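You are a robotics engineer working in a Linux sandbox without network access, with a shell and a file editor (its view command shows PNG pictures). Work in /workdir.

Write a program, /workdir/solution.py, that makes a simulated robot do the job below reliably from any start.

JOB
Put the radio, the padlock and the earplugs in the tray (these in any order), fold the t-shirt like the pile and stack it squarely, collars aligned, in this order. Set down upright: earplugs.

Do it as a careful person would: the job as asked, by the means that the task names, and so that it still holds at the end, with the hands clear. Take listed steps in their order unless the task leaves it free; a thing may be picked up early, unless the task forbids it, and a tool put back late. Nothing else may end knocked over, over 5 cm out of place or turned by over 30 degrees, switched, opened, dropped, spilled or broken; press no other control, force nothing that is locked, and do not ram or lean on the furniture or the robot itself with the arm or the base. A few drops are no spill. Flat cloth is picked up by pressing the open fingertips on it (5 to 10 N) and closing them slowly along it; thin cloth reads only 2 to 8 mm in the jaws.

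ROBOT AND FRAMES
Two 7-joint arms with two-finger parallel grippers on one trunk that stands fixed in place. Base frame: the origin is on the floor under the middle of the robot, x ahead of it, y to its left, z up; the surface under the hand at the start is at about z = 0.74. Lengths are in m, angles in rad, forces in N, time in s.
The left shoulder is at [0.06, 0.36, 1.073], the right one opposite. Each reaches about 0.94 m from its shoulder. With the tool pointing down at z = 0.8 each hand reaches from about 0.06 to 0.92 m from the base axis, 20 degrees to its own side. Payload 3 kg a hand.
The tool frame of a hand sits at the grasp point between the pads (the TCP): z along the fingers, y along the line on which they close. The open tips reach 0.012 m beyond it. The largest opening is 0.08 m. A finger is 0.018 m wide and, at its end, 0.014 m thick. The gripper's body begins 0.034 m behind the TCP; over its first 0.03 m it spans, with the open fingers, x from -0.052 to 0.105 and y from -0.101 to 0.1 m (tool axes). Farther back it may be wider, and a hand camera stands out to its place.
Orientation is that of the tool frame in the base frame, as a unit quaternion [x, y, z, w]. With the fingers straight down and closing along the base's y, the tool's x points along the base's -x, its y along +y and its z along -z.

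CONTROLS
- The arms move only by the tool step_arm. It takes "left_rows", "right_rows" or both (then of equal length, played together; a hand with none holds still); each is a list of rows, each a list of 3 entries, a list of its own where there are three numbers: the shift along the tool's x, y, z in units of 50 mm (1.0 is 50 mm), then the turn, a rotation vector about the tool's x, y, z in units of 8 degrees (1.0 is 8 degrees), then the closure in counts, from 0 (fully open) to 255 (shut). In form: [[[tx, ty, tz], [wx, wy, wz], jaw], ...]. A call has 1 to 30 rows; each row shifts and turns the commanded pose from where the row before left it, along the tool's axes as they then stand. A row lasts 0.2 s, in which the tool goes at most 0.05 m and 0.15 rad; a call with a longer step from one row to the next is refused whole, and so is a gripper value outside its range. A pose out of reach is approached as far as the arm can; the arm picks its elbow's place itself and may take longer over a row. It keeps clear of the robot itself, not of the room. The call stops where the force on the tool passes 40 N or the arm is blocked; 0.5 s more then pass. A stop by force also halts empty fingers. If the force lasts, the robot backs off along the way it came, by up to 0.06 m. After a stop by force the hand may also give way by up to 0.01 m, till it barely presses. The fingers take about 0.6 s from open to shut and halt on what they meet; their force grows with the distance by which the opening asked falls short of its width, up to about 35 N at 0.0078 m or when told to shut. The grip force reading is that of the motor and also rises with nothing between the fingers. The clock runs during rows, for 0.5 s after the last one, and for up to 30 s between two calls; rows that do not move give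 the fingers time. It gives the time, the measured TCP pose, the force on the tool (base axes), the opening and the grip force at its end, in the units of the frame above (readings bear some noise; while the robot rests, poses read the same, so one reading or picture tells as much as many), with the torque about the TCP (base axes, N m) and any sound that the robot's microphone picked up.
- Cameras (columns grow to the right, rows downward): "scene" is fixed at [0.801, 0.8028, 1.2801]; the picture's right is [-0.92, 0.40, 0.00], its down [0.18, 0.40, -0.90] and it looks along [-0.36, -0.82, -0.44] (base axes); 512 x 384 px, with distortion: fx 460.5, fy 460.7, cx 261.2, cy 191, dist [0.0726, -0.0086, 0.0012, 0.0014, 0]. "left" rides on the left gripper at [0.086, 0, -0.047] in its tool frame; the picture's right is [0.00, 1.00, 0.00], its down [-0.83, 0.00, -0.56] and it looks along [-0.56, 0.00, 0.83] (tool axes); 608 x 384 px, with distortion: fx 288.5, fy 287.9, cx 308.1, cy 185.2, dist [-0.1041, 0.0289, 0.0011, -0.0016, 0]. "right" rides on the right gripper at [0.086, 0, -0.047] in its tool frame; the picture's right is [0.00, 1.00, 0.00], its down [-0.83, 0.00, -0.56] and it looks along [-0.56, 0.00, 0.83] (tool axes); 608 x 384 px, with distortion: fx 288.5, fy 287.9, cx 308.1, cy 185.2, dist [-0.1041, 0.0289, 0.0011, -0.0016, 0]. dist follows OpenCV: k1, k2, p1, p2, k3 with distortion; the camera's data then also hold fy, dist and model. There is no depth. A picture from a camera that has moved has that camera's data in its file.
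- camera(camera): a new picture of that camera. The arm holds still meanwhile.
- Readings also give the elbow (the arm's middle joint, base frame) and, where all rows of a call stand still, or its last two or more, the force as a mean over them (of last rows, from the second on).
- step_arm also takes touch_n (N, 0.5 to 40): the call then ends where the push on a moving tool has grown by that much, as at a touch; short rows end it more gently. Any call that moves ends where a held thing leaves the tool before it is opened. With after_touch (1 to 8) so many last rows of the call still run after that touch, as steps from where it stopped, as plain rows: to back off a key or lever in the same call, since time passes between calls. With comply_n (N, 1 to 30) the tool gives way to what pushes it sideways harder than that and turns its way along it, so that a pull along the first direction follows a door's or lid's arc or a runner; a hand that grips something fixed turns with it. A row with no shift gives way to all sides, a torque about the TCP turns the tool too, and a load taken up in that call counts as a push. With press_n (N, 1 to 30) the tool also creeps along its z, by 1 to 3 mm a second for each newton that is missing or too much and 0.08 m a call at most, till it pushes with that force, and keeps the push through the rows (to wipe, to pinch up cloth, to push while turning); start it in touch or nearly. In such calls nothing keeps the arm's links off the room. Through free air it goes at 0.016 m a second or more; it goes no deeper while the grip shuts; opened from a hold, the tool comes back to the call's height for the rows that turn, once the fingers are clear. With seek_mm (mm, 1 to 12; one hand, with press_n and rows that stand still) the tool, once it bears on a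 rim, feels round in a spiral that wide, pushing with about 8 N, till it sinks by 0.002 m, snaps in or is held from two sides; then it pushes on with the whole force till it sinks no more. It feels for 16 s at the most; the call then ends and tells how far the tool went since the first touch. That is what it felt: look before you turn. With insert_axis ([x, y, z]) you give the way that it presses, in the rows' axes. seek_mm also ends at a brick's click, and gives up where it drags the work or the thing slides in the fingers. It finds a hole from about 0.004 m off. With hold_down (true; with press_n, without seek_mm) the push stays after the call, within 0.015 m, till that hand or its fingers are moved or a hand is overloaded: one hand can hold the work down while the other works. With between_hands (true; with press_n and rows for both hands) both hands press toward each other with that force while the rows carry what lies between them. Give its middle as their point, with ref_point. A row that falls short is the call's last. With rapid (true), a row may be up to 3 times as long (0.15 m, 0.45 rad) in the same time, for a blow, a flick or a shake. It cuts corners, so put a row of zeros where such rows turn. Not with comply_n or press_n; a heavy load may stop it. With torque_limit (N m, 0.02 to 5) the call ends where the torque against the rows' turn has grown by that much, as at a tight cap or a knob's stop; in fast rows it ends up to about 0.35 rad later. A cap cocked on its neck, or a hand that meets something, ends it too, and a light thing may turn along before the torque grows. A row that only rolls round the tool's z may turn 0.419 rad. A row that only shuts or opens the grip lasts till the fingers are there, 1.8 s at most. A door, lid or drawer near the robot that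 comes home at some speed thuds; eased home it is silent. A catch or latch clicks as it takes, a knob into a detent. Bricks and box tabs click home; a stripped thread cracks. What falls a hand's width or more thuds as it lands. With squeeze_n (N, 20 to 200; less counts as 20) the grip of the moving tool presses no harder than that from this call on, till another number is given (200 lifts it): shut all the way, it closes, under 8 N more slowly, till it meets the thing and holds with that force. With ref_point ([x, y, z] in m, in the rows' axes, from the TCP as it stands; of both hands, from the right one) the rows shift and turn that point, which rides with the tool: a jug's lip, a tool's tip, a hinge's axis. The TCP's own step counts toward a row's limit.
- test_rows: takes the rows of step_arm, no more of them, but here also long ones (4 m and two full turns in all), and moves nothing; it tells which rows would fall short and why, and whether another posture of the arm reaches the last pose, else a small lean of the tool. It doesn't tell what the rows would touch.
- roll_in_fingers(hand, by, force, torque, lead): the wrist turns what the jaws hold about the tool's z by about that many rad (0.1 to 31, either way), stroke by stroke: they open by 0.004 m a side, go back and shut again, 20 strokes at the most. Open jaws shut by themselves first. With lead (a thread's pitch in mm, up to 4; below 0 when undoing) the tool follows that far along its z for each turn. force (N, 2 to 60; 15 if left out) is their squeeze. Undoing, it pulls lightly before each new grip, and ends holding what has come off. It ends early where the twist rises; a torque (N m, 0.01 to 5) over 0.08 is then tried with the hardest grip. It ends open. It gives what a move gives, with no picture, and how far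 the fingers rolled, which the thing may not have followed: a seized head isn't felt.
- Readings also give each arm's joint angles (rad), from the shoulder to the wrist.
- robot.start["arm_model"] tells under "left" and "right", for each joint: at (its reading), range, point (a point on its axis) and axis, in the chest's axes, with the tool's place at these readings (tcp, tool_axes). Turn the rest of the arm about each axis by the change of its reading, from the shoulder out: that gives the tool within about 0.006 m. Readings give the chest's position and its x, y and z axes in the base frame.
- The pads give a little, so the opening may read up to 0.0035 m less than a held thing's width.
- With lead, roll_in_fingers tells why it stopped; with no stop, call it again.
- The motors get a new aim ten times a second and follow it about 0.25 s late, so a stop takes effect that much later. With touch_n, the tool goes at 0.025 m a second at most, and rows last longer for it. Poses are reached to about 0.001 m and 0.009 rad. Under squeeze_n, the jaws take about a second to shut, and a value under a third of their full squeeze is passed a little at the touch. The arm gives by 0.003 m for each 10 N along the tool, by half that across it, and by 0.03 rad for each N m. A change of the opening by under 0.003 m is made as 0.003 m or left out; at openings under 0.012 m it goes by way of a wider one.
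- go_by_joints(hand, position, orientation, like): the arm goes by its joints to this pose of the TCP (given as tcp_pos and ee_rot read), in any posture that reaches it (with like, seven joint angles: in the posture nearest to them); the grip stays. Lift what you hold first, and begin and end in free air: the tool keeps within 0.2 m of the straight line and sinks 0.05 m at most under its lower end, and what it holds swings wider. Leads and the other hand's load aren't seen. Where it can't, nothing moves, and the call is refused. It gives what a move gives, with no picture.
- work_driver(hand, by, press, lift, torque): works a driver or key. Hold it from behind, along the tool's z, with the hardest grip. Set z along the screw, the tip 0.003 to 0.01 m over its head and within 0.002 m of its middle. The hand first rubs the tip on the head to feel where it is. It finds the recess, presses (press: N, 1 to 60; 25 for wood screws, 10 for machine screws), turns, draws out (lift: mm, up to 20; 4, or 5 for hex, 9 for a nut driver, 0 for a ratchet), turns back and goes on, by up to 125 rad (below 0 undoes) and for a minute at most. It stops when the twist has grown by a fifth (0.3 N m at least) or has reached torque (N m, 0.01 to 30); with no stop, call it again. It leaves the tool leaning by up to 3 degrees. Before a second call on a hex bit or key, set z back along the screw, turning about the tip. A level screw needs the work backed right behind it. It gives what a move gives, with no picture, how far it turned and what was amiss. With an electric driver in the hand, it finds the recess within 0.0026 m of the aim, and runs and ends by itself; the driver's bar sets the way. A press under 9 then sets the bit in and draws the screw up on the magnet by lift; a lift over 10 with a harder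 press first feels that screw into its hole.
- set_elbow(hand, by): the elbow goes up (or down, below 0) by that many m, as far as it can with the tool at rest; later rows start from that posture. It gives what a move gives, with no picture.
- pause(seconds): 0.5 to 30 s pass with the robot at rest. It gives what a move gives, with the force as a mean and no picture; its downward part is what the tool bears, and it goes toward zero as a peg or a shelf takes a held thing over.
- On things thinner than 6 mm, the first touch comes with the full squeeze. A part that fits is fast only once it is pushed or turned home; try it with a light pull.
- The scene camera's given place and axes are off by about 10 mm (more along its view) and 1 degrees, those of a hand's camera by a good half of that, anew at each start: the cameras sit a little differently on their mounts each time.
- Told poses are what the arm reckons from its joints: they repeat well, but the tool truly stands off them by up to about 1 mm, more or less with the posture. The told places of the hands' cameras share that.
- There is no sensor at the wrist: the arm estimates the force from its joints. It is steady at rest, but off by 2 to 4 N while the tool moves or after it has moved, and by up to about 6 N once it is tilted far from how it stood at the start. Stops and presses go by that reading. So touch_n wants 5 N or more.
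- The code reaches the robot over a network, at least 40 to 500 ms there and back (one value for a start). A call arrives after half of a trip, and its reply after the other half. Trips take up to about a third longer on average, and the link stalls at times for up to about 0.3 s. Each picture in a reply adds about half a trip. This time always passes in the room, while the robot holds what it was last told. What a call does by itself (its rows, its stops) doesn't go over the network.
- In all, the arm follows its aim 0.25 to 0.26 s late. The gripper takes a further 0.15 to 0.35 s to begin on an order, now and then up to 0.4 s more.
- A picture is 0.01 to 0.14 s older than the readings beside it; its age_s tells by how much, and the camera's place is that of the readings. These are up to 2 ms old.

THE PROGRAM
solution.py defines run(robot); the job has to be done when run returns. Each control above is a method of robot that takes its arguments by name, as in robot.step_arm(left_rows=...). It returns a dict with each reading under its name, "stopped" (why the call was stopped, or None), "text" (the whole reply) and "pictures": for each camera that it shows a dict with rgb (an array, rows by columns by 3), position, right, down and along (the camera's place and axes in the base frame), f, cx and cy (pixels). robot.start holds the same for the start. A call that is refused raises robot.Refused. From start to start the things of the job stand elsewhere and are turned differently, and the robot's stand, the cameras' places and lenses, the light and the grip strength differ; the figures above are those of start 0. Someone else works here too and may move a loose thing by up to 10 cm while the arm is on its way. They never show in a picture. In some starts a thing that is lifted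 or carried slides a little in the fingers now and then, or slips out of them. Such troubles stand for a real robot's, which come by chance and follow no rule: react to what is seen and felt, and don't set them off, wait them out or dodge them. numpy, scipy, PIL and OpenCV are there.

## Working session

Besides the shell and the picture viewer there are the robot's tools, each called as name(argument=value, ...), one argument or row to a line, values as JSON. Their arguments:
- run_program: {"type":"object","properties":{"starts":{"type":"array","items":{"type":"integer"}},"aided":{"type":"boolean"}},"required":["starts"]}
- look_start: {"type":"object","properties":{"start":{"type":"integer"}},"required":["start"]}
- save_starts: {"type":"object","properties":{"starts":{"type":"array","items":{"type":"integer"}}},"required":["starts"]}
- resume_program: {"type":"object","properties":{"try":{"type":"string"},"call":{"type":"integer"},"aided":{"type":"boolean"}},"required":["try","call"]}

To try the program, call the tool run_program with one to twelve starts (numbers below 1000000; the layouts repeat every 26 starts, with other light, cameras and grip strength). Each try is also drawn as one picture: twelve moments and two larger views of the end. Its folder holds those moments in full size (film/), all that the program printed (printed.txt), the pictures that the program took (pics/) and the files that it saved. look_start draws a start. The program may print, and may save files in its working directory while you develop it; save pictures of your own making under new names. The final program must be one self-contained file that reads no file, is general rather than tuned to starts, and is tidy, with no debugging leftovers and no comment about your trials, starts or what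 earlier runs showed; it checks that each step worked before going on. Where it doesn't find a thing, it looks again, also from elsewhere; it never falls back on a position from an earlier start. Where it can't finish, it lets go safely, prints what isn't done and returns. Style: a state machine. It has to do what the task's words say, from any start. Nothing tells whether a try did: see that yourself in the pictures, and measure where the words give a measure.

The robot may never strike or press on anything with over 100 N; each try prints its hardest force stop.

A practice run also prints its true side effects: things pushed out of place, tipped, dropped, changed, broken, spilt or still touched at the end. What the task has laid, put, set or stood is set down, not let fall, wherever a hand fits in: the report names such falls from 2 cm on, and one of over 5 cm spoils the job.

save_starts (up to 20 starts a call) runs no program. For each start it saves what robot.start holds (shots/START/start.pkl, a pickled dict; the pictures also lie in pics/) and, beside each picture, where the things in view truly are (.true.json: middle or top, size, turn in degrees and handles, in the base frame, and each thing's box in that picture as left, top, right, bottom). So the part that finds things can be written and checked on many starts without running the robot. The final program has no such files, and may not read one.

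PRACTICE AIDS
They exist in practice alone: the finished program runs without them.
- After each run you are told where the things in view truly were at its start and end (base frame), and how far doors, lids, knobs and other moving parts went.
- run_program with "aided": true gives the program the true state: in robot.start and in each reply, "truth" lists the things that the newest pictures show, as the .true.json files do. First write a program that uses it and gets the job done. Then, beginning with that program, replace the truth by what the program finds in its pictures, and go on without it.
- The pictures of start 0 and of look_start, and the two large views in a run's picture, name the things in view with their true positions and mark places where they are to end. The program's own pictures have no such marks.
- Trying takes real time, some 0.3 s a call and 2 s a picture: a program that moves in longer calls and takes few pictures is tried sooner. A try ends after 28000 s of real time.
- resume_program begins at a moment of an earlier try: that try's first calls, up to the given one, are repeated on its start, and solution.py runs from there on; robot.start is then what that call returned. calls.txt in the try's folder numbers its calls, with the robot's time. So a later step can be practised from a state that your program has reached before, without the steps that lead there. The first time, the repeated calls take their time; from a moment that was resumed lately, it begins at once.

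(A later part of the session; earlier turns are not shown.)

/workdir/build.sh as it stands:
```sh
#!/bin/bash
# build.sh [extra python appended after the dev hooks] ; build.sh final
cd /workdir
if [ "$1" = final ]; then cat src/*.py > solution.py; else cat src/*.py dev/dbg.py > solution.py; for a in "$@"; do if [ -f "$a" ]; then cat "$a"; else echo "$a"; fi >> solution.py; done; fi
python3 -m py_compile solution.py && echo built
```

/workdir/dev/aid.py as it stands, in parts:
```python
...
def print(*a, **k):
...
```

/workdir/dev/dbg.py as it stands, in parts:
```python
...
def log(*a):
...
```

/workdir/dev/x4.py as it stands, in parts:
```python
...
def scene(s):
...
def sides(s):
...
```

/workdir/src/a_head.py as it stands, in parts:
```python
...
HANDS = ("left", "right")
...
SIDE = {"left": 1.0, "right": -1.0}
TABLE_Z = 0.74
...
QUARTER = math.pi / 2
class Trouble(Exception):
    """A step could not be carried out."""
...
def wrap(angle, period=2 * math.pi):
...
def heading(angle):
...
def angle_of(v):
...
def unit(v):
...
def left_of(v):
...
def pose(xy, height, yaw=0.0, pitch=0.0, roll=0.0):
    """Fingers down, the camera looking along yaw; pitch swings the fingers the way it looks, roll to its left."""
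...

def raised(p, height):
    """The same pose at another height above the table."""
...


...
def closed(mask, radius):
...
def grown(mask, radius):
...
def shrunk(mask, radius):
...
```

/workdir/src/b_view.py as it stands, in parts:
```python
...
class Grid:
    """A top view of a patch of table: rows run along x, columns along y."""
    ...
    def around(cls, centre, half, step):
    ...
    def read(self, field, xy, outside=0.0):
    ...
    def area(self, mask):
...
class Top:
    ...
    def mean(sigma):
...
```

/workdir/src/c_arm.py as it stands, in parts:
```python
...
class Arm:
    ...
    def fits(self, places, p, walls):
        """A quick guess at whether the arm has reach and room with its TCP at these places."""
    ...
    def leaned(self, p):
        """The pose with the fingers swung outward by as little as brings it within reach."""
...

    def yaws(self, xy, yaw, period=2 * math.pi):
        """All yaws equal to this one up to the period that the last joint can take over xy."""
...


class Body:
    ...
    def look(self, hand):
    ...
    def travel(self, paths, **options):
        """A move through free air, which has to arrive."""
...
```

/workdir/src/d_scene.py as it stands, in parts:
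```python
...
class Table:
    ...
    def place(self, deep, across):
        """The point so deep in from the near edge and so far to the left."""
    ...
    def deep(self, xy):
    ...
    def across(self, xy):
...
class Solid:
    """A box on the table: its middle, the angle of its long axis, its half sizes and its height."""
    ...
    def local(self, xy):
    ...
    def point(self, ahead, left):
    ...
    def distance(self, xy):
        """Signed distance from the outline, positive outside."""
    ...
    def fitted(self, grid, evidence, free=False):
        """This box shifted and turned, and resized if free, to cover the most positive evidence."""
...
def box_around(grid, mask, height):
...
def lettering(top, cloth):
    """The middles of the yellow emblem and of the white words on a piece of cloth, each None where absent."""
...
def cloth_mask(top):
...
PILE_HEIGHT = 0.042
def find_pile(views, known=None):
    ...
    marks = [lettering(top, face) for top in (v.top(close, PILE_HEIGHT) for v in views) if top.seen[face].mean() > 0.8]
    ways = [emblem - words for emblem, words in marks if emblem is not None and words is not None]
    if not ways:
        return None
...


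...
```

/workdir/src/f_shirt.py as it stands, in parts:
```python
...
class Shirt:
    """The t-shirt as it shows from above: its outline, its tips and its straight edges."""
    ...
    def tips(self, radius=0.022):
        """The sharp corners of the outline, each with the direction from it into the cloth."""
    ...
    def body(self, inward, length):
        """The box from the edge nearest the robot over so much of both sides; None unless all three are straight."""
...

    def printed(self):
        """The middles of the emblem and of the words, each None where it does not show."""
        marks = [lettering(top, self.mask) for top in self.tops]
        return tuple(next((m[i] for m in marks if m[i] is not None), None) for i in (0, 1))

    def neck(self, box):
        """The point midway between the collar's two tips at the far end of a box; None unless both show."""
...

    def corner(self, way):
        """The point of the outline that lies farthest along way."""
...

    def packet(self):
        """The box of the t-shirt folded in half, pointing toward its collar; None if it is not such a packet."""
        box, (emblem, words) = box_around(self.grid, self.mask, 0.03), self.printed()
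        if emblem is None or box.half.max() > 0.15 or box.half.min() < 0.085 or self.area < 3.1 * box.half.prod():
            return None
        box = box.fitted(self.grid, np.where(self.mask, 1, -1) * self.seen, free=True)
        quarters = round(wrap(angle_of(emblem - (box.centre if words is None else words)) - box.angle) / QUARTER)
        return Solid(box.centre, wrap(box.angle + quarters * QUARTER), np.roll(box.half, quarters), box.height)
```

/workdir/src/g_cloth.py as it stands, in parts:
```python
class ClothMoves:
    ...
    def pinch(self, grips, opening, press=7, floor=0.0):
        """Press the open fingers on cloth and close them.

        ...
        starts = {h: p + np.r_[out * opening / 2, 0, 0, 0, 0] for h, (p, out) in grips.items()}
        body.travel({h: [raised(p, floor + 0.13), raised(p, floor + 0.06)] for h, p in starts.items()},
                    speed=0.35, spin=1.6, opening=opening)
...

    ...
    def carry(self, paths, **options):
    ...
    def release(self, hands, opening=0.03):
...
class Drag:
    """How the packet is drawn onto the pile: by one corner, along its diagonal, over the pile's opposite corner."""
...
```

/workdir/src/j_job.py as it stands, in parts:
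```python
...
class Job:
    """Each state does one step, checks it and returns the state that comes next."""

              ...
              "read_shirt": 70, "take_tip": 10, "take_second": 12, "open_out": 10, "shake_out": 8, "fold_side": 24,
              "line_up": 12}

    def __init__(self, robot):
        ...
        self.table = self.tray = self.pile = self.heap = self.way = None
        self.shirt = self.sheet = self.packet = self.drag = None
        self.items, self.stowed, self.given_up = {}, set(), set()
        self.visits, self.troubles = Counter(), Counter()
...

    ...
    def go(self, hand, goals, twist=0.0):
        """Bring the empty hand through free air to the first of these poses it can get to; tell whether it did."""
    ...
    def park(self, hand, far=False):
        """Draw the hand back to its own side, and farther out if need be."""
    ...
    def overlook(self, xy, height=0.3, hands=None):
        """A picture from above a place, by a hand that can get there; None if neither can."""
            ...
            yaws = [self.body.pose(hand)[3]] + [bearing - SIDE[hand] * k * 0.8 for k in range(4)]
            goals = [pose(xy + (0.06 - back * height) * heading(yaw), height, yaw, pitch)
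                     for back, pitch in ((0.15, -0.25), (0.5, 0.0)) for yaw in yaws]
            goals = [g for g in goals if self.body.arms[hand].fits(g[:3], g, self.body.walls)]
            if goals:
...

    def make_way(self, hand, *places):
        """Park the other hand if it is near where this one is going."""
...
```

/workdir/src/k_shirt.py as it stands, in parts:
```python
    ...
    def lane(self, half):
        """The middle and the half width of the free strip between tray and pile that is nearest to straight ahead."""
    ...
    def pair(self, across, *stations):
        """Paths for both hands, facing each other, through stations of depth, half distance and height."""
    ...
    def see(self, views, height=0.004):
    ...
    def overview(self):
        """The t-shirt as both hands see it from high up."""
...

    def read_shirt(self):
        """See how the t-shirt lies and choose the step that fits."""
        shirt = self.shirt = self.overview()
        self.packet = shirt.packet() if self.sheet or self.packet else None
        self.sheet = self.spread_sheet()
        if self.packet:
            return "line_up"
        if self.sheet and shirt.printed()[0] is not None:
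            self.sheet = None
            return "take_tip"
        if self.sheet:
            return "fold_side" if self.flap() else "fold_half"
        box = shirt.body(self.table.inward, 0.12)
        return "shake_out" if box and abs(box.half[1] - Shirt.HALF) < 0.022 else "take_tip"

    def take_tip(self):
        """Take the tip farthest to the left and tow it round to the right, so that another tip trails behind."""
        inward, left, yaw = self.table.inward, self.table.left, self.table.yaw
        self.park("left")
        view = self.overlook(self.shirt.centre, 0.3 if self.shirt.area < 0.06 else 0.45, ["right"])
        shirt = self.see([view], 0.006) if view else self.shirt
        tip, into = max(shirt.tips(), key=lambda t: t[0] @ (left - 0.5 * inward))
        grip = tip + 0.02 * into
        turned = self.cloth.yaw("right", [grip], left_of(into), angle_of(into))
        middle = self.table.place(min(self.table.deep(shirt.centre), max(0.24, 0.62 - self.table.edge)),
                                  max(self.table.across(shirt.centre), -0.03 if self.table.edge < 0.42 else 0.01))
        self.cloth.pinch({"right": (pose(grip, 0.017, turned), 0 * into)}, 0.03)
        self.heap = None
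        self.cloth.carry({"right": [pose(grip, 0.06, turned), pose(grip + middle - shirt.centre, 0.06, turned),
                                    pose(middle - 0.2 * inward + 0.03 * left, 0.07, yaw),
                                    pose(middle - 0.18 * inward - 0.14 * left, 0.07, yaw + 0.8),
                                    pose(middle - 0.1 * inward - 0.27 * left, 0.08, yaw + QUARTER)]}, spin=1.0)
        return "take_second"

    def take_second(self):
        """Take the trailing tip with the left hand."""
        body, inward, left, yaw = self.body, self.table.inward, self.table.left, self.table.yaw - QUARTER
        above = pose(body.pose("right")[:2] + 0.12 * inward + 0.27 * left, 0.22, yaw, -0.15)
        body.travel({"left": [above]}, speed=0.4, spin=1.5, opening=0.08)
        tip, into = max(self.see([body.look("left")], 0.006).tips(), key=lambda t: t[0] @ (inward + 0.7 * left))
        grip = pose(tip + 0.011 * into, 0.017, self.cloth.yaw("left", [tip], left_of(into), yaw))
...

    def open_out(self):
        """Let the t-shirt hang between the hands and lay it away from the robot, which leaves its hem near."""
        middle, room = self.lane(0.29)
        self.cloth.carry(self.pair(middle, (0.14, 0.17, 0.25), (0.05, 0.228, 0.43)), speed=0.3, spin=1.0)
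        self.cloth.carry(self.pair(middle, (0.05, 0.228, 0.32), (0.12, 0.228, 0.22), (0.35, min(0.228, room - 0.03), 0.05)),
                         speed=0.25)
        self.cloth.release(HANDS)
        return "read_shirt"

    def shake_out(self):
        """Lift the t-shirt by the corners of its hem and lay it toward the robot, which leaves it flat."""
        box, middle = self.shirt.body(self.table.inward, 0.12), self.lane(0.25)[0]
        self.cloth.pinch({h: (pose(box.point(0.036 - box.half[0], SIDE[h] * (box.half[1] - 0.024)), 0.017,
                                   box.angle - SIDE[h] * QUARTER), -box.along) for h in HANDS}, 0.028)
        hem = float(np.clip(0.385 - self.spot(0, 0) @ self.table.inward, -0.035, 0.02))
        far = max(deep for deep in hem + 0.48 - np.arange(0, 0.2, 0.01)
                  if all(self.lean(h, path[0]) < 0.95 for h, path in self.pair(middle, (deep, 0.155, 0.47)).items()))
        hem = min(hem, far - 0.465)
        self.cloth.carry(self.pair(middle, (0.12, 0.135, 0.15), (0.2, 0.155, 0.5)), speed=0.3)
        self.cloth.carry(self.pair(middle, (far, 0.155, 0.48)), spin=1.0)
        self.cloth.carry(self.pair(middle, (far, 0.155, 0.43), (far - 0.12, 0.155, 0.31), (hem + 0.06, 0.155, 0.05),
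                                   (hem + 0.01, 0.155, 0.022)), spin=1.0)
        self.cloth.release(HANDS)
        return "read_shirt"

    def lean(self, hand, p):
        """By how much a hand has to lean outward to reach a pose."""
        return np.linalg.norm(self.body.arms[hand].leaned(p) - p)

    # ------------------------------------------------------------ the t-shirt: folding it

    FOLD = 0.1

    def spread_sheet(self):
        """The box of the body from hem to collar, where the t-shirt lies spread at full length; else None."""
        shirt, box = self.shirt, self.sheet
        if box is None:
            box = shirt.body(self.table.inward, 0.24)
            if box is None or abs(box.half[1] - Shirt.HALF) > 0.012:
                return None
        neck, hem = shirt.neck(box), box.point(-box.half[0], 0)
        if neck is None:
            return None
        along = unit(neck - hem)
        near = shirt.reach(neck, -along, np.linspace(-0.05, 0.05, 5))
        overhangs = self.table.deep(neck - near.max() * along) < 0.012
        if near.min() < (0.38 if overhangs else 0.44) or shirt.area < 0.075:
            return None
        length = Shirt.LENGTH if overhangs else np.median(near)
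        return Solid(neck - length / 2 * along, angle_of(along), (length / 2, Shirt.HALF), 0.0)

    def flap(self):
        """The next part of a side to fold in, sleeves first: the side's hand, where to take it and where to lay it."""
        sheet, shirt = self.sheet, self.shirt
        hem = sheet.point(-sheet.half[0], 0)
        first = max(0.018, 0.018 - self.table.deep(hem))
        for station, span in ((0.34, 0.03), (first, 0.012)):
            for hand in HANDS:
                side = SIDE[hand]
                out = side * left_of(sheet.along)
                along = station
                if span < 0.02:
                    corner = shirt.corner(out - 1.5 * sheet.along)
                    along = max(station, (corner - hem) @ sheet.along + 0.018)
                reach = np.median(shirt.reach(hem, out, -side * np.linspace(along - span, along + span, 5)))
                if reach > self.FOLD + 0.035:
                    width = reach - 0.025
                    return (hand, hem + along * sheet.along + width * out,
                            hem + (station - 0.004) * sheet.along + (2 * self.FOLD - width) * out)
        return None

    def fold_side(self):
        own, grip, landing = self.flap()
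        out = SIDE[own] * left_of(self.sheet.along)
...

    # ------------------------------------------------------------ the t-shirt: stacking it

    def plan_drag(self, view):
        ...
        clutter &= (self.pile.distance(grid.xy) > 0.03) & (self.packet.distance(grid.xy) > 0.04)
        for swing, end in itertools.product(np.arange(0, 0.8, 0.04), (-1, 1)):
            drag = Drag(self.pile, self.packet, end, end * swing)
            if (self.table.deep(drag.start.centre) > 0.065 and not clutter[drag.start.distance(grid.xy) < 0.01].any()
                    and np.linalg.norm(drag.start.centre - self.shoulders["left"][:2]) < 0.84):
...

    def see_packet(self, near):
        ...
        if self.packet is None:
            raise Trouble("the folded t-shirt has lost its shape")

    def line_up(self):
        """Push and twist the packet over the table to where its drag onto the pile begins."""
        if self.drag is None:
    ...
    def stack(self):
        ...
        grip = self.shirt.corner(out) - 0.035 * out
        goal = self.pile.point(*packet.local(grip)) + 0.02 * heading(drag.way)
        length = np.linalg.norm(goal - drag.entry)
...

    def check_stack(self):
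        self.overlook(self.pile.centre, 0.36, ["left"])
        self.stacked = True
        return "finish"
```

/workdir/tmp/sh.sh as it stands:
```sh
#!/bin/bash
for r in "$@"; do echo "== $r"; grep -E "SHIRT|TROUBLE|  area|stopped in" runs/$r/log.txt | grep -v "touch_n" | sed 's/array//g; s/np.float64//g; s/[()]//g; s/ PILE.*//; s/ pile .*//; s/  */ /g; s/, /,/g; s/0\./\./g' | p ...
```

```bash
cd /workdir && ls runs/015_start19/film shots/19 shots/19/pics; grep -m3 -n "forearm" runs/015_start19/calls.txt runs/015_start19/printed.txt | cut -c1-400; cat runs/015_start9/printed.txt | cut -c1-400; sed -n 18,34p runs/015_start9/log.txt | cut -c1-220; python3 - <<'E'
import cv2,glob,numpy as np
f=sorted(glob.glob('/workdir/runs/015_start19/film/*'));print(f)
a=[cv2.imread(x) for x in (f[-3],f[-1])]+[cv2.imread(sorted(glob.glob('/workdir/shots/19/pics/*scene.png'))[0])]
a=[cv2.resize(x,(640,480)) for x in a]
cv2.imwrite('/workdir/tmp/a.png',np.hstack(a))
E
```

```text
runs/015_start19/film:
00_0s.png
01_15s.png
02_32s.png
03_42s.png
04_54s.png
05_66s.png
06_78s.png
07_90s.png
08_104s.png
09_118s.png
10_134s.png
11_147s.png

shots/19:
pics
start.pkl

shots/19/pics:
000_left.json
000_left.png
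000_left.true.json
000_right.json
000_right.png
000_right.true.json
000_scene.json
000_scene.png
000_scene.true.json
runs/015_start19/printed.txt:3:read_shirt: the arm did not get there (stopped in row 2 (right hand): the arm was blocked (forearm on something outside); the commanded pose is now the measured one)
runs/015_start19/printed.txt:4:read_shirt: the arm did not get there (stopped in row 2 (right hand): the arm was blocked (forearm on something outside); the commanded pose is now the measured one)
runs/015_start19/printed.txt:5:read_shirt: the arm did not get there (stopped in row 2 (right hand): the arm was blocked (forearm on something outside); the commanded pose is now the measured one)
pick_item: the fingers met something beside the radio
Not done: the t-shirt not folded and stacked
STATE choose_item after #14 cpu 10.9
STATE pick_item after #14 cpu 11.0
  #15 [32.7|63] go_b n= {'hand': 'right'} l:[0.42 0.44 1.16] g80.0 F[-2.  0. -1.] r:[ 0.456 -0.467  0.92 ] g80.0 F[ 1.  2. -0.] 
  #16 [33.8|65] step n=2  r:[ 0.456 -0.468  0.86 ] g72.0 F[1. 0. 0.] 
  #17 look right shot 9
  #18 [35.2|68] step n=3  r:[ 0.458 -0.467  0.792] g72.0 F[0. 0. 1.] 
  #19 [37.2|70] step n=4 {'touch_n': 8} r:[ 0.459 -0.468  0.767] g72.0 F[0. 1. 3.] stopped in row 4 (right hand): the force on the tool passed its limit 
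TROUBLE pick_item the fingers met something beside the radio line 1381
  #20 [39.0|72] step n=6  r:[ 0.459 -0.468  0.89 ] g72.0 F[-0.  1. -1.] 
STATE check_item after #20 cpu 11.1
  #21 look right shot 10
  #22 [40.1|75] step n=1  r:[ 0.459 -0.468  0.91 ] g72.0 F[ 1. -0. -2.] 
  #23 [41.9|76] go_b n= {'hand': 'right'} l:[0.42 0.44 1.16] g80.0 F[-0. -2.  2.] r:[ 0.458 -0.473  1.1  ] g72.0 F[ 1.  1. -1.] 
  #24 look right shot 11
STATE choose_item after #24 cpu 11.7
STATE pick_item after #24 cpu 11.8
  #25 [44.2|81] go_b n= {'hand': 'right'} l:[0.42  0.441 1.16 ] g80.0 F[ 0. -1.  0.] r:[ 0.49  -0.392  0.921] g72.0 F[ 0. -1.  1.] 
['/workdir/runs/015_start19/film/00_0s.png', '/workdir/runs/015_start19/film/01_15s.png', '/workdir/runs/015_start19/film/02_32s.png', '/workdir/runs/015_start19/film/03_42s.png', '/workdir/runs/015_start19/film/04_54s.png', '/workdir/runs/015_start19/film/05_66s.png', '/workdir/runs/015_start19/film/06_78s.png', '/workdir/runs/015_start19/film/07_90s.png', '/workdir/runs/015_start19/film/08_104s.png', '/workdir/runs/015_start19/film/09_118s.png', '/workdir/runs/015_start19/film/10_134s.png', '/workdir/runs/015_start19/film/11_147s.png']
```

View /workdir/tmp/a.png

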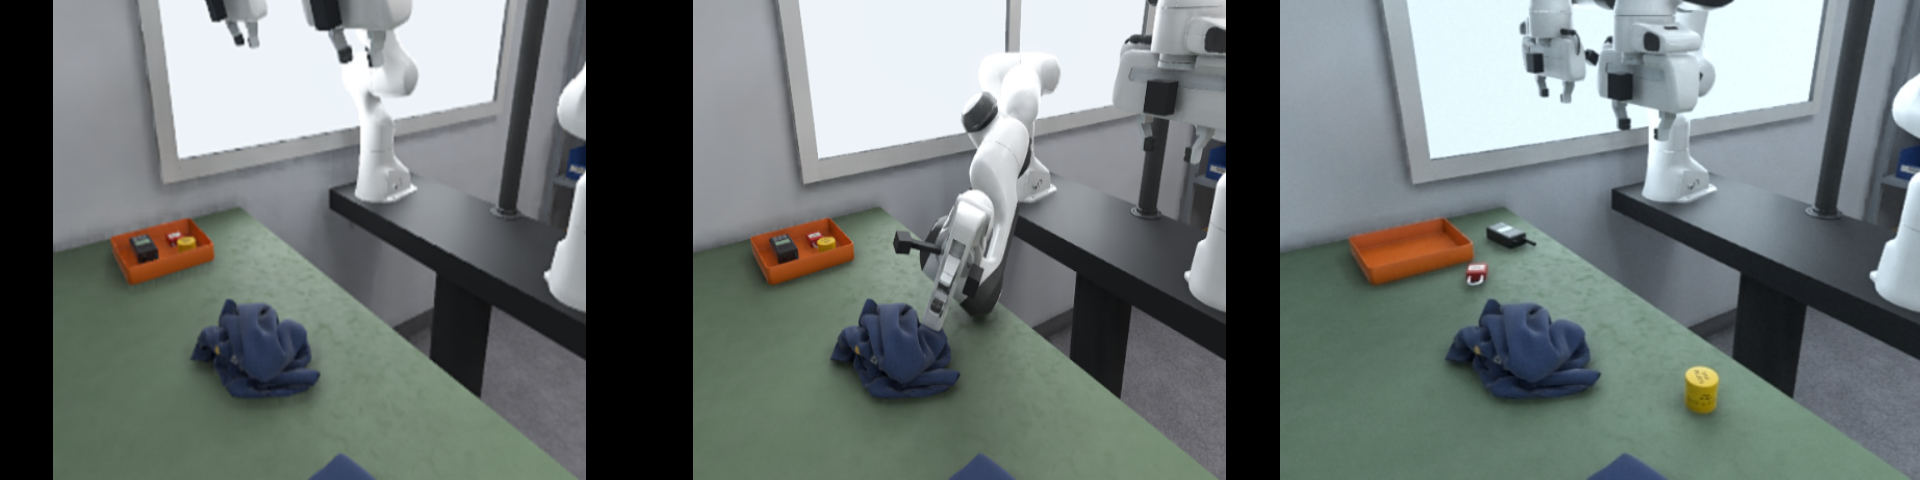

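```bash
cd /workdir && cp -r src src_015 && python3 - <<'E'
import re
def sub(path, old, new):
    s=open(path).read(); assert s.count(old)==1,(path,old,s.count(old)); open(path,'w').write(s.replace(old,new))
def between(path, a, b, new):
    s=open(path).read(); i=s.index(a); j=s.index(b,i) if b else len(s); open(path,'w').write(s[:i]+new+s[j:])
J='src/j_job.py';K='src/k_shirt.py';G='src/g_cloth.py';F='src/f_shirt.py';A='src/a_head.py';C='src/c_arm.py'
sub(A,'''def raised(p, height):''','''def aimed(xy, height, yaw, pitch):
    """The pose from which the hand's camera has a place on the table in the middle of its picture."""
    ahead = -0.086 * math.cos(pitch) - 0.047 * math.sin(pitch)
    ahead += (height + 0.047 * math.cos(pitch) - 0.086 * math.sin(pitch)) * math.tan(pitch + 0.54)
    return pose(xy - ahead * heading(yaw), height, yaw, pitch)


def raised(p, height):''')
sub(J,'''            goals = [pose(xy + (0.06 - back * height) * heading(yaw), height, yaw, pitch)
                     for back, pitch in ((0.15, -0.25), (0.5, 0.0)) for yaw in yaws]
''','''            goals = [aimed(xy, height, yaw, pitch) for pitch in (-0.35, -0.15, 0.05, 0.25) for yaw in yaws]
''')
sub(J,'''        self.shirt = self.sheet = self.packet = self.drag = None
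''','''        self.shirt = self.tow = self.sheet = self.packet = self.drag = self.marks = None
        self.folds = 0
''')
sub(J,'''"line_up": 12}''','''"pull_back": 6, "line_up": 14, "check_stack": 8}''')
sub(C,'''    def yaws(self, xy''','''    def lean(self, p):
        """By how much the fingers have to swing outward to reach a pose."""
        return np.linalg.norm(self.leaned(p) - p)

    def yaws(self, xy''')
sub(G,'''        body.travel({h: [raised(p, floor + 0.13), raised(p, floor + 0.06)] for h, p in starts.items()},''','''        if max(body.arms[h].lean(p) for h, p in starts.items()) > 0.5:
            raise Trouble("the cloth lies out of reach")
        body.travel({h: [raised(p, floor + 0.13), raised(p, floor + 0.06)] for h, p in starts.items()},''')

between(K,'    def read_shirt(self):','    def take_second(self):','''    def read_shirt(self):
        """See how the t-shirt lies and choose the step that fits."""
        shirt = self.shirt = self.overview()
        self.packet = shirt.packet() if self.sheet or self.packet else None
        self.sheet = self.spread_sheet()
        if self.packet:
            return "line_up"
        if self.sheet and shirt.printed()[0] is None:
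            return "fold_side" if self.flap() else "pull_back" if self.beyond_reach() else "fold_half"
        box = None if self.sheet else shirt.body(self.table.inward, 0.12)
        self.sheet, self.tow, self.folds = None, None, 0
        return "shake_out" if box and abs(box.half[1] - Shirt.HALF) < 0.022 else "take_tip"

    def take_tip(self):
        """Take the tip farthest to the left and tow it round to the right, so that another tip trails behind.

        A tip beyond the right hand's reach is towed the first part of the way by the left hand.
        """
        table, inward, left, yaw = self.table, self.table.inward, self.table.left, self.table.yaw
        self.park("left")
        view = self.overlook(self.tow[0] if self.tow else self.shirt.centre, 0.3 if self.shirt.area < 0.06 else 0.45, ["right"])
        shirt = self.see([view], 0.006) if view else self.shirt
        if self.tow:
            tip, into = min(shirt.tips(), key=lambda t: np.linalg.norm(t[0] - self.tow[0]))
            middle, shift = self.tow[1], np.zeros(2)
        else:
            tip, into = max(shirt.tips(), key=lambda t: t[0] @ (left - 0.5 * inward))
            middle = table.place(min(table.deep(shirt.centre), max(0.24, 0.62 - table.edge)),
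                                 max(table.across(shirt.centre), -0.03 if table.edge < 0.42 else 0.01))
            shift = middle - shirt.centre
        grip, turning = tip + 0.02 * into, middle - 0.2 * inward + 0.03 * left
        hand = "right" if self.body.arms["right"].lean(pose(grip, 0.017)) < 0.2 else "left"
        self.make_way(hand, grip, turning)
        turned = self.cloth.yaw(hand, [grip], left_of(into), angle_of(into))
        self.cloth.pinch({hand: (pose(grip, 0.017, turned), 0 * into)}, 0.03)
        self.heap, self.tow = None, (turning, middle)
        path = [pose(grip, 0.06, turned), pose(grip + shift, 0.06, turned)]
        if hand == "left":
            self.cloth.carry({hand: path + [pose(turning, 0.06, yaw), pose(turning, 0.022, yaw)]}, spin=1.0)
            self.cloth.release([hand])
            return "take_tip"
        self.cloth.carry({hand: path + [pose(turning, 0.07, yaw), pose(middle - 0.18 * inward - 0.14 * left, 0.07, yaw + 0.8),
                                        pose(middle - 0.1 * inward - 0.27 * left, 0.08, yaw + QUARTER)]}, spin=1.0)
        return "take_second"

''')
between(K,'    def open_out(self):','    def spread_sheet(self):','''    def open_out(self):
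        """Let the t-shirt hang between the hands and draw it onto the table, which leaves its hem near and smooth."""
        middle, room = self.lane(0.29)
        half = min(0.23, room - 0.03)
        end = self.farthest(middle, 0.38, half, 0.05, 0.35)
        self.cloth.carry(self.pair(middle, (0.12, 0.17, 0.25), (-0.02, 0.23, 0.4)), speed=0.3, spin=1.0)
        self.cloth.carry(self.pair(middle, (-0.04, 0.23, 0.27), (0.05, 0.23, 0.17), (0.2, half, 0.11), (end, half, 0.05)),
                         speed=0.25)
        self.cloth.release(HANDS)
        return "read_shirt"

    def shake_out(self):
        """Lift the t-shirt by the corners of its hem and lay it toward the robot, which leaves it flat."""
        box, middle = self.shirt.body(self.table.inward, 0.12), self.lane(0.25)[0]
        self.cloth.pinch({h: (pose(box.point(0.03 - box.half[0], SIDE[h] * (box.half[1] - 0.022)), 0.017,
                                   box.angle - SIDE[h] * QUARTER), -box.along) for h in HANDS}, 0.028)
        far = self.farthest(middle, 0.505, 0.155, 0.47, 0.95)
        end = min(0.03, far - 0.445)
        self.cloth.carry(self.pair(middle, (0.12, 0.135, 0.15), (0.2, 0.155, 0.5)), speed=0.3)
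        self.cloth.carry(self.pair(middle, (far, 0.155, 0.485)), spin=1.0)
        self.cloth.carry(self.pair(middle, (far, 0.155, 0.435), (far - 0.12, 0.155, 0.315), (end + 0.05, 0.155, 0.05),
                                   (end, 0.155, 0.022)), spin=1.0)
        self.cloth.release(HANDS)
        return "read_shirt"

    def farthest(self, across, deep, half, height, lean):
        """The depth, up to the given one, that the pair of hands reaches without leaning by more than so much."""
        while deep > 0 and any(self.body.arms[h].lean(path[0]) > lean
                               for h, path in self.pair(across, (deep, half, height)).items()):
            deep -= 0.005
        return deep

    # ------------------------------------------------------------ the t-shirt: folding it

''')
between(K,'    def spread_sheet(self):','    # ------------------------------------------------------------ the t-shirt: stacking it','''    def spread_sheet(self):
        """The box of the body from hem to collar, where the t-shirt lies spread at full length; else None."""
        shirt, box = self.shirt, self.sheet
        if box is None:
            box = shirt.body(self.table.inward, 0.24)
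            if box is None or abs(box.half[1] - Shirt.HALF) > 0.012:
                return None
        neck, hem = shirt.neck(box), box.point(-box.half[0], 0)
        if neck is None:
            return None
        along = unit(neck - hem)
        near = shirt.reach(neck, -along, np.linspace(-0.05, 0.05, 5))
        overhangs = self.table.deep(neck - near.max() * along) < 0.012
        if near.min() < (0.3 if overhangs else 0.43) or shirt.area < 0.16 * near.min():
            return None
        length = max(Shirt.LENGTH, near.max()) if overhangs else np.median(near)
        return Solid(neck - length / 2 * along, angle_of(along), (length / 2, Shirt.HALF), 0.0)

    def flap(self):
        """The next part of a side to fold in: that side's hand, where to take the part and where to lay it.

        The sleeves come first, then the hem's corners, which go a little farther in, then whatever still juts out.
        """
        sheet, shirt = self.sheet, self.shirt
        hem = Solid(sheet.point(-sheet.half[0], 0), sheet.angle, (0, 0), 0.0)
        outline, nearest = hem.local(shirt.outline), 0.014 - self.table.deep(hem.centre)
        for part, hand in itertools.product(("sleeve", "corner", "rest") if self.folds < 8 else (), HANDS):
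            side = SIDE[hand]
            if part == "sleeve":
                reaches = shirt.reach(hem.centre, side * left_of(hem.along), -side * np.linspace(0.31, 0.37, 5))
                ahead, reach, limit, fold, draw = 0.34, np.median(reaches), 0.14, 0.107, 0.004
            elif part == "corner":
                ahead, reach = outline[np.argmax(outline @ (-0.9, side))] * (1, side) + (0.016, 0)
                limit, fold, draw = 0.114, 0.087, np.clip(ahead - 0.014, 0.0, 0.012)
            else:
                ahead, reach = outline[np.argmax(outline @ (-0.03, side))] * (1, side)
                limit, fold, draw = 0.12 + 0.03 * ahead, 0.095, 0.0
            if reach > limit:
                ahead, width = max(ahead, nearest), reach - 0.023
                return (hand, hem.point(ahead, side * width),
                        hem.point(ahead - draw, side * min(2 * fold - width, width - 0.06)))
        return None

    def fold_side(self):
        own, grip, landing = self.flap()
        out, arms = SIDE[own] * left_of(self.sheet.along), self.body.arms
        hand = min(HANDS, key=lambda h: max(arms[h].lean(pose(xy, 0.02)) for xy in (grip, landing)) + 0.3 * (h != own))
        if hand != own:
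            self.park(own, far=True)
        yaw = self.cloth.yaw(hand, [grip, landing], out)
        self.folds += 1
        self.cloth.pinch({hand: (pose(grip, 0.017, yaw), out)}, 0.028)
        self.cloth.carry({hand: self.cloth.arc(grip, landing, yaw)}, speed=0.12)
        self.cloth.release([hand])
        return "read_shirt"

    def collar_grips(self):
        """For each hand a grip on its corner at the strip's collar end."""
        sheet, grips = self.sheet, {}
        for hand in HANDS:
            out = heading(sheet.angle + SIDE[hand] * 0.6)
            grip = self.shirt.corner(heading(sheet.angle + SIDE[hand] * 0.75)) - 0.028 * out
            grips[hand] = pose(grip, 0.017, angle_of(out) - SIDE[hand] * QUARTER, 0.2), out
        return grips

    def beyond_reach(self):
        """By how much the strip lies too far away for both hands to take its collar end."""
        grips, back = self.collar_grips(), 0.0
        while back < 0.2 and any(self.body.arms[h].lean(p + np.r_[0.015 * out - back * self.table.inward, 0, 0, 0, 0]) > 0.24
                                 for h, (p, out) in grips.items()):
            back += 0.005
        return back

    def pull_back(self):
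        """Draw the strip toward the robot by the middle of its hem."""
        sheet, shift = self.sheet, -(self.beyond_reach() + 0.015) * self.table.inward
        grip = sheet.point(0.028 - sheet.half[0] + max(0.0, -self.table.deep(sheet.point(-sheet.half[0], 0))), 0)
        hand = "left" if self.table.across(grip) > 0 else "right"
        yaw = sheet.angle - SIDE[hand] * QUARTER
        self.cloth.pinch({hand: (pose(grip, 0.017, yaw), -sheet.along)}, 0.028)
        self.cloth.carry({hand: [pose(grip, 0.024, yaw), pose(grip + shift, 0.022, yaw)]}, speed=0.1)
        self.cloth.release([hand])
        self.sheet = Solid(sheet.centre + shift, sheet.angle, sheet.half, 0.0)
        return "read_shirt"

    def fold_half(self):
        """Fold the collar end of the strip over onto its hem; a hem that hangs over the edge is first drawn up."""
        strip, grips = self.shirt.midline(self.sheet), self.collar_grips()
        pull = max(0.0, 0.012 - self.table.deep(strip.point(-strip.half[0], 0)))
        lift = 0.06 + 0.9 * pull
        self.cloth.pinch(grips, 0.03)
        paths = {}
        for hand, (grip, _) in grips.items():
            ahead, aside = strip.local(grip[:2])
            aside = SIDE[hand] * max(0.08, SIDE[hand] * aside)
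            arc = self.cloth.arc(strip.point(pull + ahead, aside), strip.point(pull - ahead + 0.005, aside),
                                 grip[3], grip[4], 0.035, 0.75, 9)
            paths[hand] = [pose(strip.point(pull + ahead - 2.6 * lift ** 2, aside), lift + 0.01, *grip[3:])] + arc[2:]
        self.cloth.carry(paths, speed=0.17)
        self.cloth.release(HANDS)
        return "read_shirt"

''')
sub(F,'''    def corner(self, way):''','''    def midline(self, box):
        """The box moved and turned so that its axis runs midway between the cloth's two sides."""
        stations = np.linspace(0.03 - box.half[0], box.half[0] - 0.06, 24)
        left, right = (self.reach(box.centre, side * left_of(box.along), -side * stations) for side in (1, -1))
        shown = left + right > 0.14
        if shown.sum() < 8:
            return box
        slope, offset = np.polyfit(stations[shown], (left - right)[shown] / 2, 1)
        return Solid(box.point(0, offset), box.angle + math.atan(slope), box.half, box.height)

    def corner(self, way):''')
E
grep -n "self.lean(" src/*.py; sed -n '/def lettering/,/^def cloth_mask/p' src/d_scene.py | head -3; cat tmp/v5.py | head -40
```

```text
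def lettering(top, cloth):
    """The middles of the yellow emblem and of the white words on a piece of cloth, each None where absent."""
    inner = shrunk(cloth, 0.005 / top.grid.step)
from S import *
for r,st in (('010_start1','sides'),('010_start12','sides'),('010_start18','sides'),('010_start12','fold_sides'),('010_start12','half'),('010_start9','hem'),('012_start12','stack')):
    j=job(r); S=[x for x in shots(r) if x['state']==st and x['hand']!='scene']
    S=S[2:4] if st=='fold_sides' else S[:2]
    prev=sheet if st in('fold_sides','half') else None
    j.shirt=j.see([view(x) for x in S]); j.sheet=prev
    b=j.shirt.body(j.table.inward,0.24)
    print(r,st,'printed',j.shirt.printed(),'neck',b and j.shirt.neck(b),'truth',S[0]['truth']['blue t-shirt']['neck'])
    j.sheet=j.spread_sheet()
    if j.sheet:
        print('  sheet',j.sheet.centre,j.sheet.half*2,j.sheet.angle,'flap',j.flap())
        if r=='010_start12': sheet=j.sheet
        if st=='half': print(j.collar_grips(0*j.table.left),[j.lean(h,p) for h,(p,o) in j.collar_grips(0*j.table.left).items()])
    p=j.shirt.packet(); print('  packet',p and (p.centre,p.half*2,p.angle))
    mid=j.lane(0.25)[0]
    hem = float(np.clip(0.405 - j.spot(0, 0) @ j.table.inward, -0.035, 0.02))
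    print('  hem',hem,[(round(j.spot(d,0)[0],2),[round(j.lean(h,p[0]),2) for h,p in j.pair(mid,(d,0.155,0.47)).items()]) for d in hem+0.48-np.arange(0,0.07,0.02)])
```

```bash
cd /workdir && cat > tmp/ed.py <<'E'
def sub(path, old, new):
    s=open(path).read(); assert s.count(old)==1,(path,old,s.count(old)); open(path,'w').write(s.replace(old,new))
def between(path, a, b, new):
    s=open(path).read(); i=s.index(a); j=s.index(b,i) if b else len(s); open(path,'w').write(s[:i]+new+s[j:])
J='src/j_job.py';K='src/k_shirt.py';G='src/g_cloth.py';F='src/f_shirt.py';A='src/a_head.py';C='src/c_arm.py';D='src/d_scene.py';B='src/b_view.py';I='src/e_items.py'
E
export PYTHONPATH=$PYTHONPATH:tmp; python3 - <<'E'
from ed import *
between(D,'def lettering(top, cloth):','def cloth_mask','''def lettering(top, cloth):
    """The print on a piece of cloth as a point at its emblem, turned from the words toward that; None without one."""
    inner = shrunk(cloth, 0.005 / top.grid.step)
    if not (inner & top.blue).any():
        return None
    emblem = inner & top.seen & (top.blueness < -0.1) & (top.redness > 0.2)
    words = inner & top.seen & (top.light > np.median(top.light[inner & top.blue]) + 0.45) & (top.blueness > 0.12)
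    words &= ~grown(emblem, 0.008 / top.grid.step)
    if top.grid.area(emblem) < 1.5e-4:
        return None
    centre = top.grid.xy[emblem].mean(0)
    words = top.grid.xy[words & (np.linalg.norm(top.grid.xy - centre, axis=-1) < 0.095)]
    if len(words) * top.grid.step ** 2 < 1.5e-4:
        return Solid(centre, None, (0, 0), top.height)
    upward = angle_of(centre - words.mean(0))
    across_lines = angle_of(np.linalg.eigh(np.cov(words.T))[1][:, 0])
    return Solid(centre, upward + np.clip(0.7 * wrap(across_lines - upward, math.pi), -0.15, 0.15), (0, 0), top.height)


''')
sub(D,'''    ways = [emblem - words for emblem, words in marks if emblem is not None and words is not None]
''','''    ways = [mark.along for mark in marks if mark and mark.angle is not None]
''')
between(F,'    def printed(self):','    def neck','''    def printed(self):
        """The print, from a view that shows its words if there is one; None where it does not show."""
        marks = [mark for mark in (lettering(top, self.mask) for top in self.tops) if mark]
        return min(marks, key=lambda mark: mark.angle is None, default=None)

''')
between(F,'    def packet(self):',None,'''    def packet(self):
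        """The box of the t-shirt folded in half, pointing toward its collar; None if it is not such a packet."""
        box, mark = box_around(self.grid, self.mask, 0.03), self.printed()
        if mark is None or mark.angle is None or not 0.08 < box.half[1] < box.half[0] < 0.15 or self.area < 3 * box.half.prod():
            return None
        box = box.fitted(self.grid, np.where(self.mask, 1, -1) * self.seen, free=True)
        quarters = round(wrap(mark.angle - box.angle) / QUARTER)
        return Solid(box.centre, wrap(box.angle + quarters * QUARTER), np.roll(box.half, quarters), box.height)
''')
sub(K,'shirt.printed()[0] is None','shirt.printed() is None')
sub(K,'''            raise Trouble("the folded t-shirt has lost its shape")
''','''            raise Trouble("the folded t-shirt has lost its shape")
        mark = self.shirt.printed()
        self.marks = mark.local(self.packet.centre), wrap(self.packet.angle - mark.angle)
''')
sub(K,'''        for swing, end in itertools.product(np.arange(0, 0.8, 0.04), (-1, 1)):
            drag = Drag(self.pile, self.packet, end, end * swing)
''','''        for end, swing in itertools.product(ENDS, np.arange(0, 0.95, 0.04)):
            drag = Drag(self.pile, self.packet, end, end * swing)
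''')
sub(K,'0.02 * heading(drag.way)','0.026 * heading(drag.way)')
between(K,'    def check_stack(self):',None,'''    def check_stack(self):
        """Tell by its print how the t-shirt lies on the pile."""
        view, grid = self.overlook(self.pile.centre, 0.38, ["left"]), Grid.around(self.pile.centre, 0.25, 0.002)
        top = (view or self.body.look("left")).top(grid, PILE_HEIGHT + 0.025)
        mark = lettering(top, closed(cloth_mask(top), 3) & (self.pile.distance(grid.xy) < 0.08))
        if mark is None or mark.angle is None:
            raise Trouble("the t-shirt's print does not show on the pile")
        self.packet = Solid(mark.point(*self.marks[0]), mark.angle + self.marks[1], self.packet.half, self.packet.height)
        offset, twist = self.pile.local(self.packet.centre), wrap(self.packet.angle - self.pile.angle)
        self.stacked = np.abs(offset).max() + 0.1 * abs(twist) < 0.018
        return "finish" if self.stacked else "square_up"

    def square_up(self):
        """Draw the corner that falls shortest of the pile's corner over to it."""
        packet, options = self.packet, []
        for signs in itertools.product((1, -1), repeat=2):
            out = unit(packet.point(*packet.half * signs) - packet.centre)
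            grip = packet.point(*packet.half * signs) - 0.04 * out
            shift = self.pile.point(*packet.local(grip)) - grip
            lean = max(self.body.arms["left"].lean(pose(xy, PILE_HEIGHT + 0.017)) for xy in (grip + 0.02 * out, grip + shift))
            options.append((shift @ out + 0.5 * np.linalg.norm(shift) - (lean > 0.3), grip, shift, out))
        _, grip, shift, out = max(options, key=lambda option: option[0])
        yaw, goal = self.cloth.yaw("left", [grip], out), grip + shift + 0.006 * out
        self.cloth.pinch({"left": (pose(grip, PILE_HEIGHT + 0.017, yaw), out)}, 0.04, press=6, floor=PILE_HEIGHT)
        self.cloth.carry({"left": [pose(grip, PILE_HEIGHT + 0.05, yaw), pose(goal, PILE_HEIGHT + 0.05, yaw),
                                   pose(goal, PILE_HEIGHT + 0.028, yaw)]}, speed=0.08)
        self.cloth.release(["left"], 0.04)
        return "check_stack"
''')
E
cat > dev/t.py <<'E'

def T(s, tag=""):
    t = s.body.robot.truth.get("blue t-shirt")
    if t and s.table:
        K = np.array(t["own_corners"] + [t["neck"]])
        log("   SHIRT", tag, np.c_[K[:, :2], K[:, 2] - TABLE_Z].round(3).tolist(), "open", t["lies_open"], "top", t["top_z"], "c", t["centre"][:2], "PILE", [(x["centre"][:2], x["yaw"]) for k, x in sorted(s.body.robot.truth.items()) if k.startswith("folded")])
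_step2 = Job.step
def step2_(s, state):
    nxt = _step2(s, state)
    B = lambda b: b and (b.centre.round(3), (2 * b.half).round(3), round(b.angle, 3))
    if state in ("read_shirt", "line_up", "check_stack"):
        T(s, "-> " + nxt)
        log("   area", s.shirt and round(s.shirt.area, 4), "sheet", B(s.sheet), "packet", B(s.packet), "drag", s.drag and (s.drag.end, round(s.drag.swing, 2)), "pile", B(s.pile))
    if state == "check_stack": log("TRUTH", s.body.robot.truth.get("blue t-shirt"))
    if state == "read_shirt" and nxt == "take_tip" and s.visits["take_second"] >= MAXTIP: return "finish"
    if nxt == "shake_out" and s.visits["shake_out"] >= MAXSHAKE: return "finish"
    if nxt == "line_up" and s.visits["line_up"] >= 5: return "finish"
    if nxt == "square_up" and s.visits["square_up"] >= MAXFIX: return "finish"
    if nxt == "read_shirt" and s.visits["read_shirt"] >= 15: return "finish"
    return nxt
Job.step = step2_
MAXTIP, MAXSHAKE, MAXFIX = 1, 2, 2
ENDS = (1, -1)
E
cat > dev/watch.py <<'E'

_stack = Job.stack
def stack_(s):
    b = s.body
    spot = s.pile.centre - 0.2 * s.table.left - 0.05 * s.table.inward
    for y, p in ((1.2, 0.25), (1.0, 0.4)):
        if s.go("right", [aimed(spot, 0.36, s.table.yaw + y, p) for _ in (0,)]): break
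    carry = s.cloth.carry
    def legs(paths, **k):
        P = paths["left"]
        for part in (P[:2], P[2:3], P[3:4], P[4:5], P[5:]):
            carry({"left": part}, **k); b.look("right"); T(s, "leg")
    s.cloth.carry = legs
    try: return _stack(s)
    finally: del s.cloth.carry
Job.stack = stack_
E
cat > tmp/v6.py <<'E'
from S import *
ENDS=(1,-1)
for r in ('015_start11','015_start10','015_start1','015_start9','015_start0'):
    j=job(r); j.sheet=None; j.folds=0;j.packet=None
    S=[x for x in shots(r) if x['state']=='read_shirt']
    print(r,'edge',j.table.edge,'far',[round(j.spot(j.farthest(j.lane(.25)[0],0.505,0.155,0.47,0.95),0)[0],3), round(j.spot(j.farthest(j.lane(.29)[0],0.38,0.23,0.05,0.35),0)[0],3)])
    for k in range(2,len(S)-1,2):
        j.shirt=j.see([view(x) for x in S[k:k+2]],0.012 if j.sheet else 0.005)
        p=j.shirt.packet() if j.sheet else None
        j.sheet=j.spread_sheet(); m=j.shirt.printed()
        f=j.sheet and j.flap()
        print('  ',S[k]['n'],j.sheet and (j.sheet.centre,j.sheet.half[0]*2,round(j.sheet.angle,3)),'flap',f and (f[0],j.sheet.local(f[1])+(j.sheet.half[0],0),j.sheet.local(f[2])+(j.sheet.half[0],0)),'back',j.sheet and j.beyond_reach(),'mid',j.sheet and (j.sheet.local(j.shirt.midline(j.sheet).centre)[1].round(3),round(j.shirt.midline(j.sheet).angle,3)),'print',m and (m.centre,m.angle),p and (p.centre,p.half*2,p.angle))
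E
python3 tmp/v6.py 2>&1 | sed 's/array//g; s/np.float64//g; s/  */ /g' | cut -c1-250
```

```text
015_start11 edge 0.388 far [(0.893), (0.768)]
 93 None flap None back None mid None print (([ 0.717, -0.012]), None) None
 104 (([0.594, 0.03 ]), (0.47), 0.126) flap ('left', ([0.34 , 0.164]), ([0.336, 0.05 ])) back 0.0 mid ((-0.019), 0.139) print None None
 113 (([0.588, 0.035]), (0.47), 0.149) flap ('right', ([ 0.34 , -0.217]), ([0.336, 0.003])) back 0.0 mid ((-0.044), -0.01) print None None
 122 (([0.588, 0.035]), (0.47), 0.152) flap ('left', ([0.092, 0.132]), ([0.08 , 0.042])) back 0.0 mid ((0.0), 0.17) print None None
 131 (([0.583, 0.039]), (0.47), 0.169) flap ('left', ([0.079, 0.091]), ([0.067, 0.031])) back 0.0 mid ((-0.011), 0.262) print None None
 140 (([0.583, 0.038]), (0.47), 0.167) flap ('left', ([0.078, 0.092]), ([0.066, 0.032])) back 0.0 mid ((-0.007), 0.208) print None None
 149 None flap None back None mid None print (([0.465, 0.012]), (3.288685465957672)) (([0.469, 0.016]), ([0.202, 0.23 ]), (-2.900006057440164))
015_start10 edge 0.388 far [(0.893), (0.768)]
 87 None flap None back None mid None print (([0.729, 0.031]), None) None
 98 (([0.618, 0.013]), (0.47), 0.064) flap ('left', ([0.34 , 0.188]), ([0.336, 0.026])) back 0.0 mid ((-0.011), 0.01) print None None
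 107 (([0.611, 0.014]), (0.47), 0.073) flap ('right', ([ 0.34 , -0.231]), ([0.336, 0.017])) back 0.0 mid ((-0.044), -0.088) print None None
 116 (([0.611, 0.016]), (0.47), 0.079) flap ('left', ([0.05 , 0.133]), ([0.038, 0.041])) back 0.0 mid ((-0.003), 0.043) print None None
 125 (([0.601, 0.019]), (0.47), 0.096) flap ('right', ([ 0.035, -0.126]), ([ 0.023, -0.048])) back 0.0 mid ((-0.014), 0.172) print None None
 134 (([0.598, 0.017]), (0.47), 0.088) flap None back 0.0 mid ((-0.004), 0.081) print None None
 143 None flap None back None mid None print (([ 0.46 , -0.008]), (-3.0364986841777046)) (([0.477, 0.003]), ([0.198, 0.233]), (-3.0325704777940743))
015_start1 edge 0.388 far [(0.893), (0.768)]
 78 None flap None back None mid None print (([ 0.711, -0.112]), None) None
 89 (([ 0.614, -0.056]), (0.47), 0.066) flap ('left', ([0.34 , 0.174]), ([0.336, 0.04 ])) back 0.0 mid ((-0.008), 0.032) print None None
 98 (([ 0.608, -0.05 ]), (0.47), 0.092) flap ('right', ([ 0.34 , -0.212]), ([ 0.336, -0.002])) back 0.0 mid ((-0.043), -0.04) print None None
 107 (([ 0.608, -0.049]), (0.47), 0.096) flap ('left', ([0.05 , 0.125]), ([0.038, 0.049])) back 0.0 mid ((-0.0), 0.117) print None None
 116 (([ 0.598, -0.043]), (0.47), 0.127) flap ('right', ([ 0.049, -0.159]), ([ 0.037, -0.015])) back 0.0 mid ((-0.01), 0.216) print None None
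 125 (([ 0.598, -0.044]), (0.47), 0.122) flap None back 0.0 mid ((-0.003), 0.108) print None None
 134 None flap None back None mid None print (([ 0.441, -0.07 ]), (3.2240639215145035)) (([ 0.471, -0.058]), ([0.185, 0.231]), (-3.022348143766834))
015_start9 edge 0.388 far [(0.873), (0.768)]
 89 None flap None back None mid None print (([ 0.727, -0.208]), None) None
 100 (([ 0.61 , -0.133]), (0.47), 0.018) flap ('left', ([0.34 , 0.192]), ([0.336, 0.022])) back 0.0 mid ((-0.006), -0.007) print None None
 109 (([ 0.608, -0.131]), (0.47), 0.027) flap ('right', ([ 0.34 , -0.216]), ([0.336, 0.002])) back 0.030000000000000002 mid ((-0.046), -0.106) print None None
 118 (([ 0.609, -0.13 ]), (0.47), 0.031) flap ('left', ([0.042, 0.1 ]), ([0.03, 0.04])) back 0.030000000000000002 mid ((-0.003), 0.035) print None None
 127 (([ 0.608, -0.129]), (0.47), 0.035) flap ('left', ([0.043, 0.102]), ([0.031, 0.042])) back 0.030000000000000002 mid ((-0.001), -0.012) print None None
 136 (([ 0.61 , -0.124]), (0.47), 0.057) flap ('left', ([0.043, 0.115]), ([0.031, 0.055])) back 0.02 mid ((0.018), 0.018) print None None
015_start0 edge 0.43800000000000006 far [(0.908), (0.818)]
 79 None flap None back None mid None print (([ 0.756, -0.065]), None) None
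 90 None flap None back None mid None print None None
 100 None flap None back None mid None print None None
```

```bash
cd /workdir && export PYTHONPATH=$PYTHONPATH:tmp; python3 - <<'E'
from ed import *
between(K,'        sheet, shirt = self.sheet, self.shirt\n        hem = Solid','    def fold_side','''        shirt = self.shirt
        sheet = shirt.midline(self.sheet) if self.folds >= 4 else self.sheet
        hem = Solid(sheet.point(-sheet.half[0], 0), sheet.angle, (0, 0), 0.0)
        outline = hem.local(shirt.outline)
        for part, hand in itertools.product(("sleeve", "corner", "rest") if self.folds < 8 else (), HANDS):
            side = SIDE[hand]
            if part == "sleeve":
                reaches = shirt.reach(hem.centre, side * left_of(hem.along), -side * np.linspace(0.31, 0.37, 5))
                ahead, reach, limit, fold = 0.34, np.median(reaches), 0.14, 0.107
            elif part == "corner":
                ahead, reach = outline[np.argmax(outline @ (-0.9, side))] * (1, side) + (0.016, 0)
                limit, fold = 0.114, 0.087
            else:
                ahead, reach = outline[np.argmax(outline @ (-0.03, side))] * (1, side)
                limit, fold = 0.12 + 0.03 * ahead, 0.095
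            if reach > limit:
                width = reach - 0.023
                ahead += max(0.0, 0.014 - self.table.deep(hem.point(ahead, side * width)))
                return hand, hem.point(ahead, side * width), hem.point(ahead, side * min(2 * fold - width, width - 0.06))
        return None

''')
E
./build.sh dev/t.py dev/watch.py
```

```text
built
```

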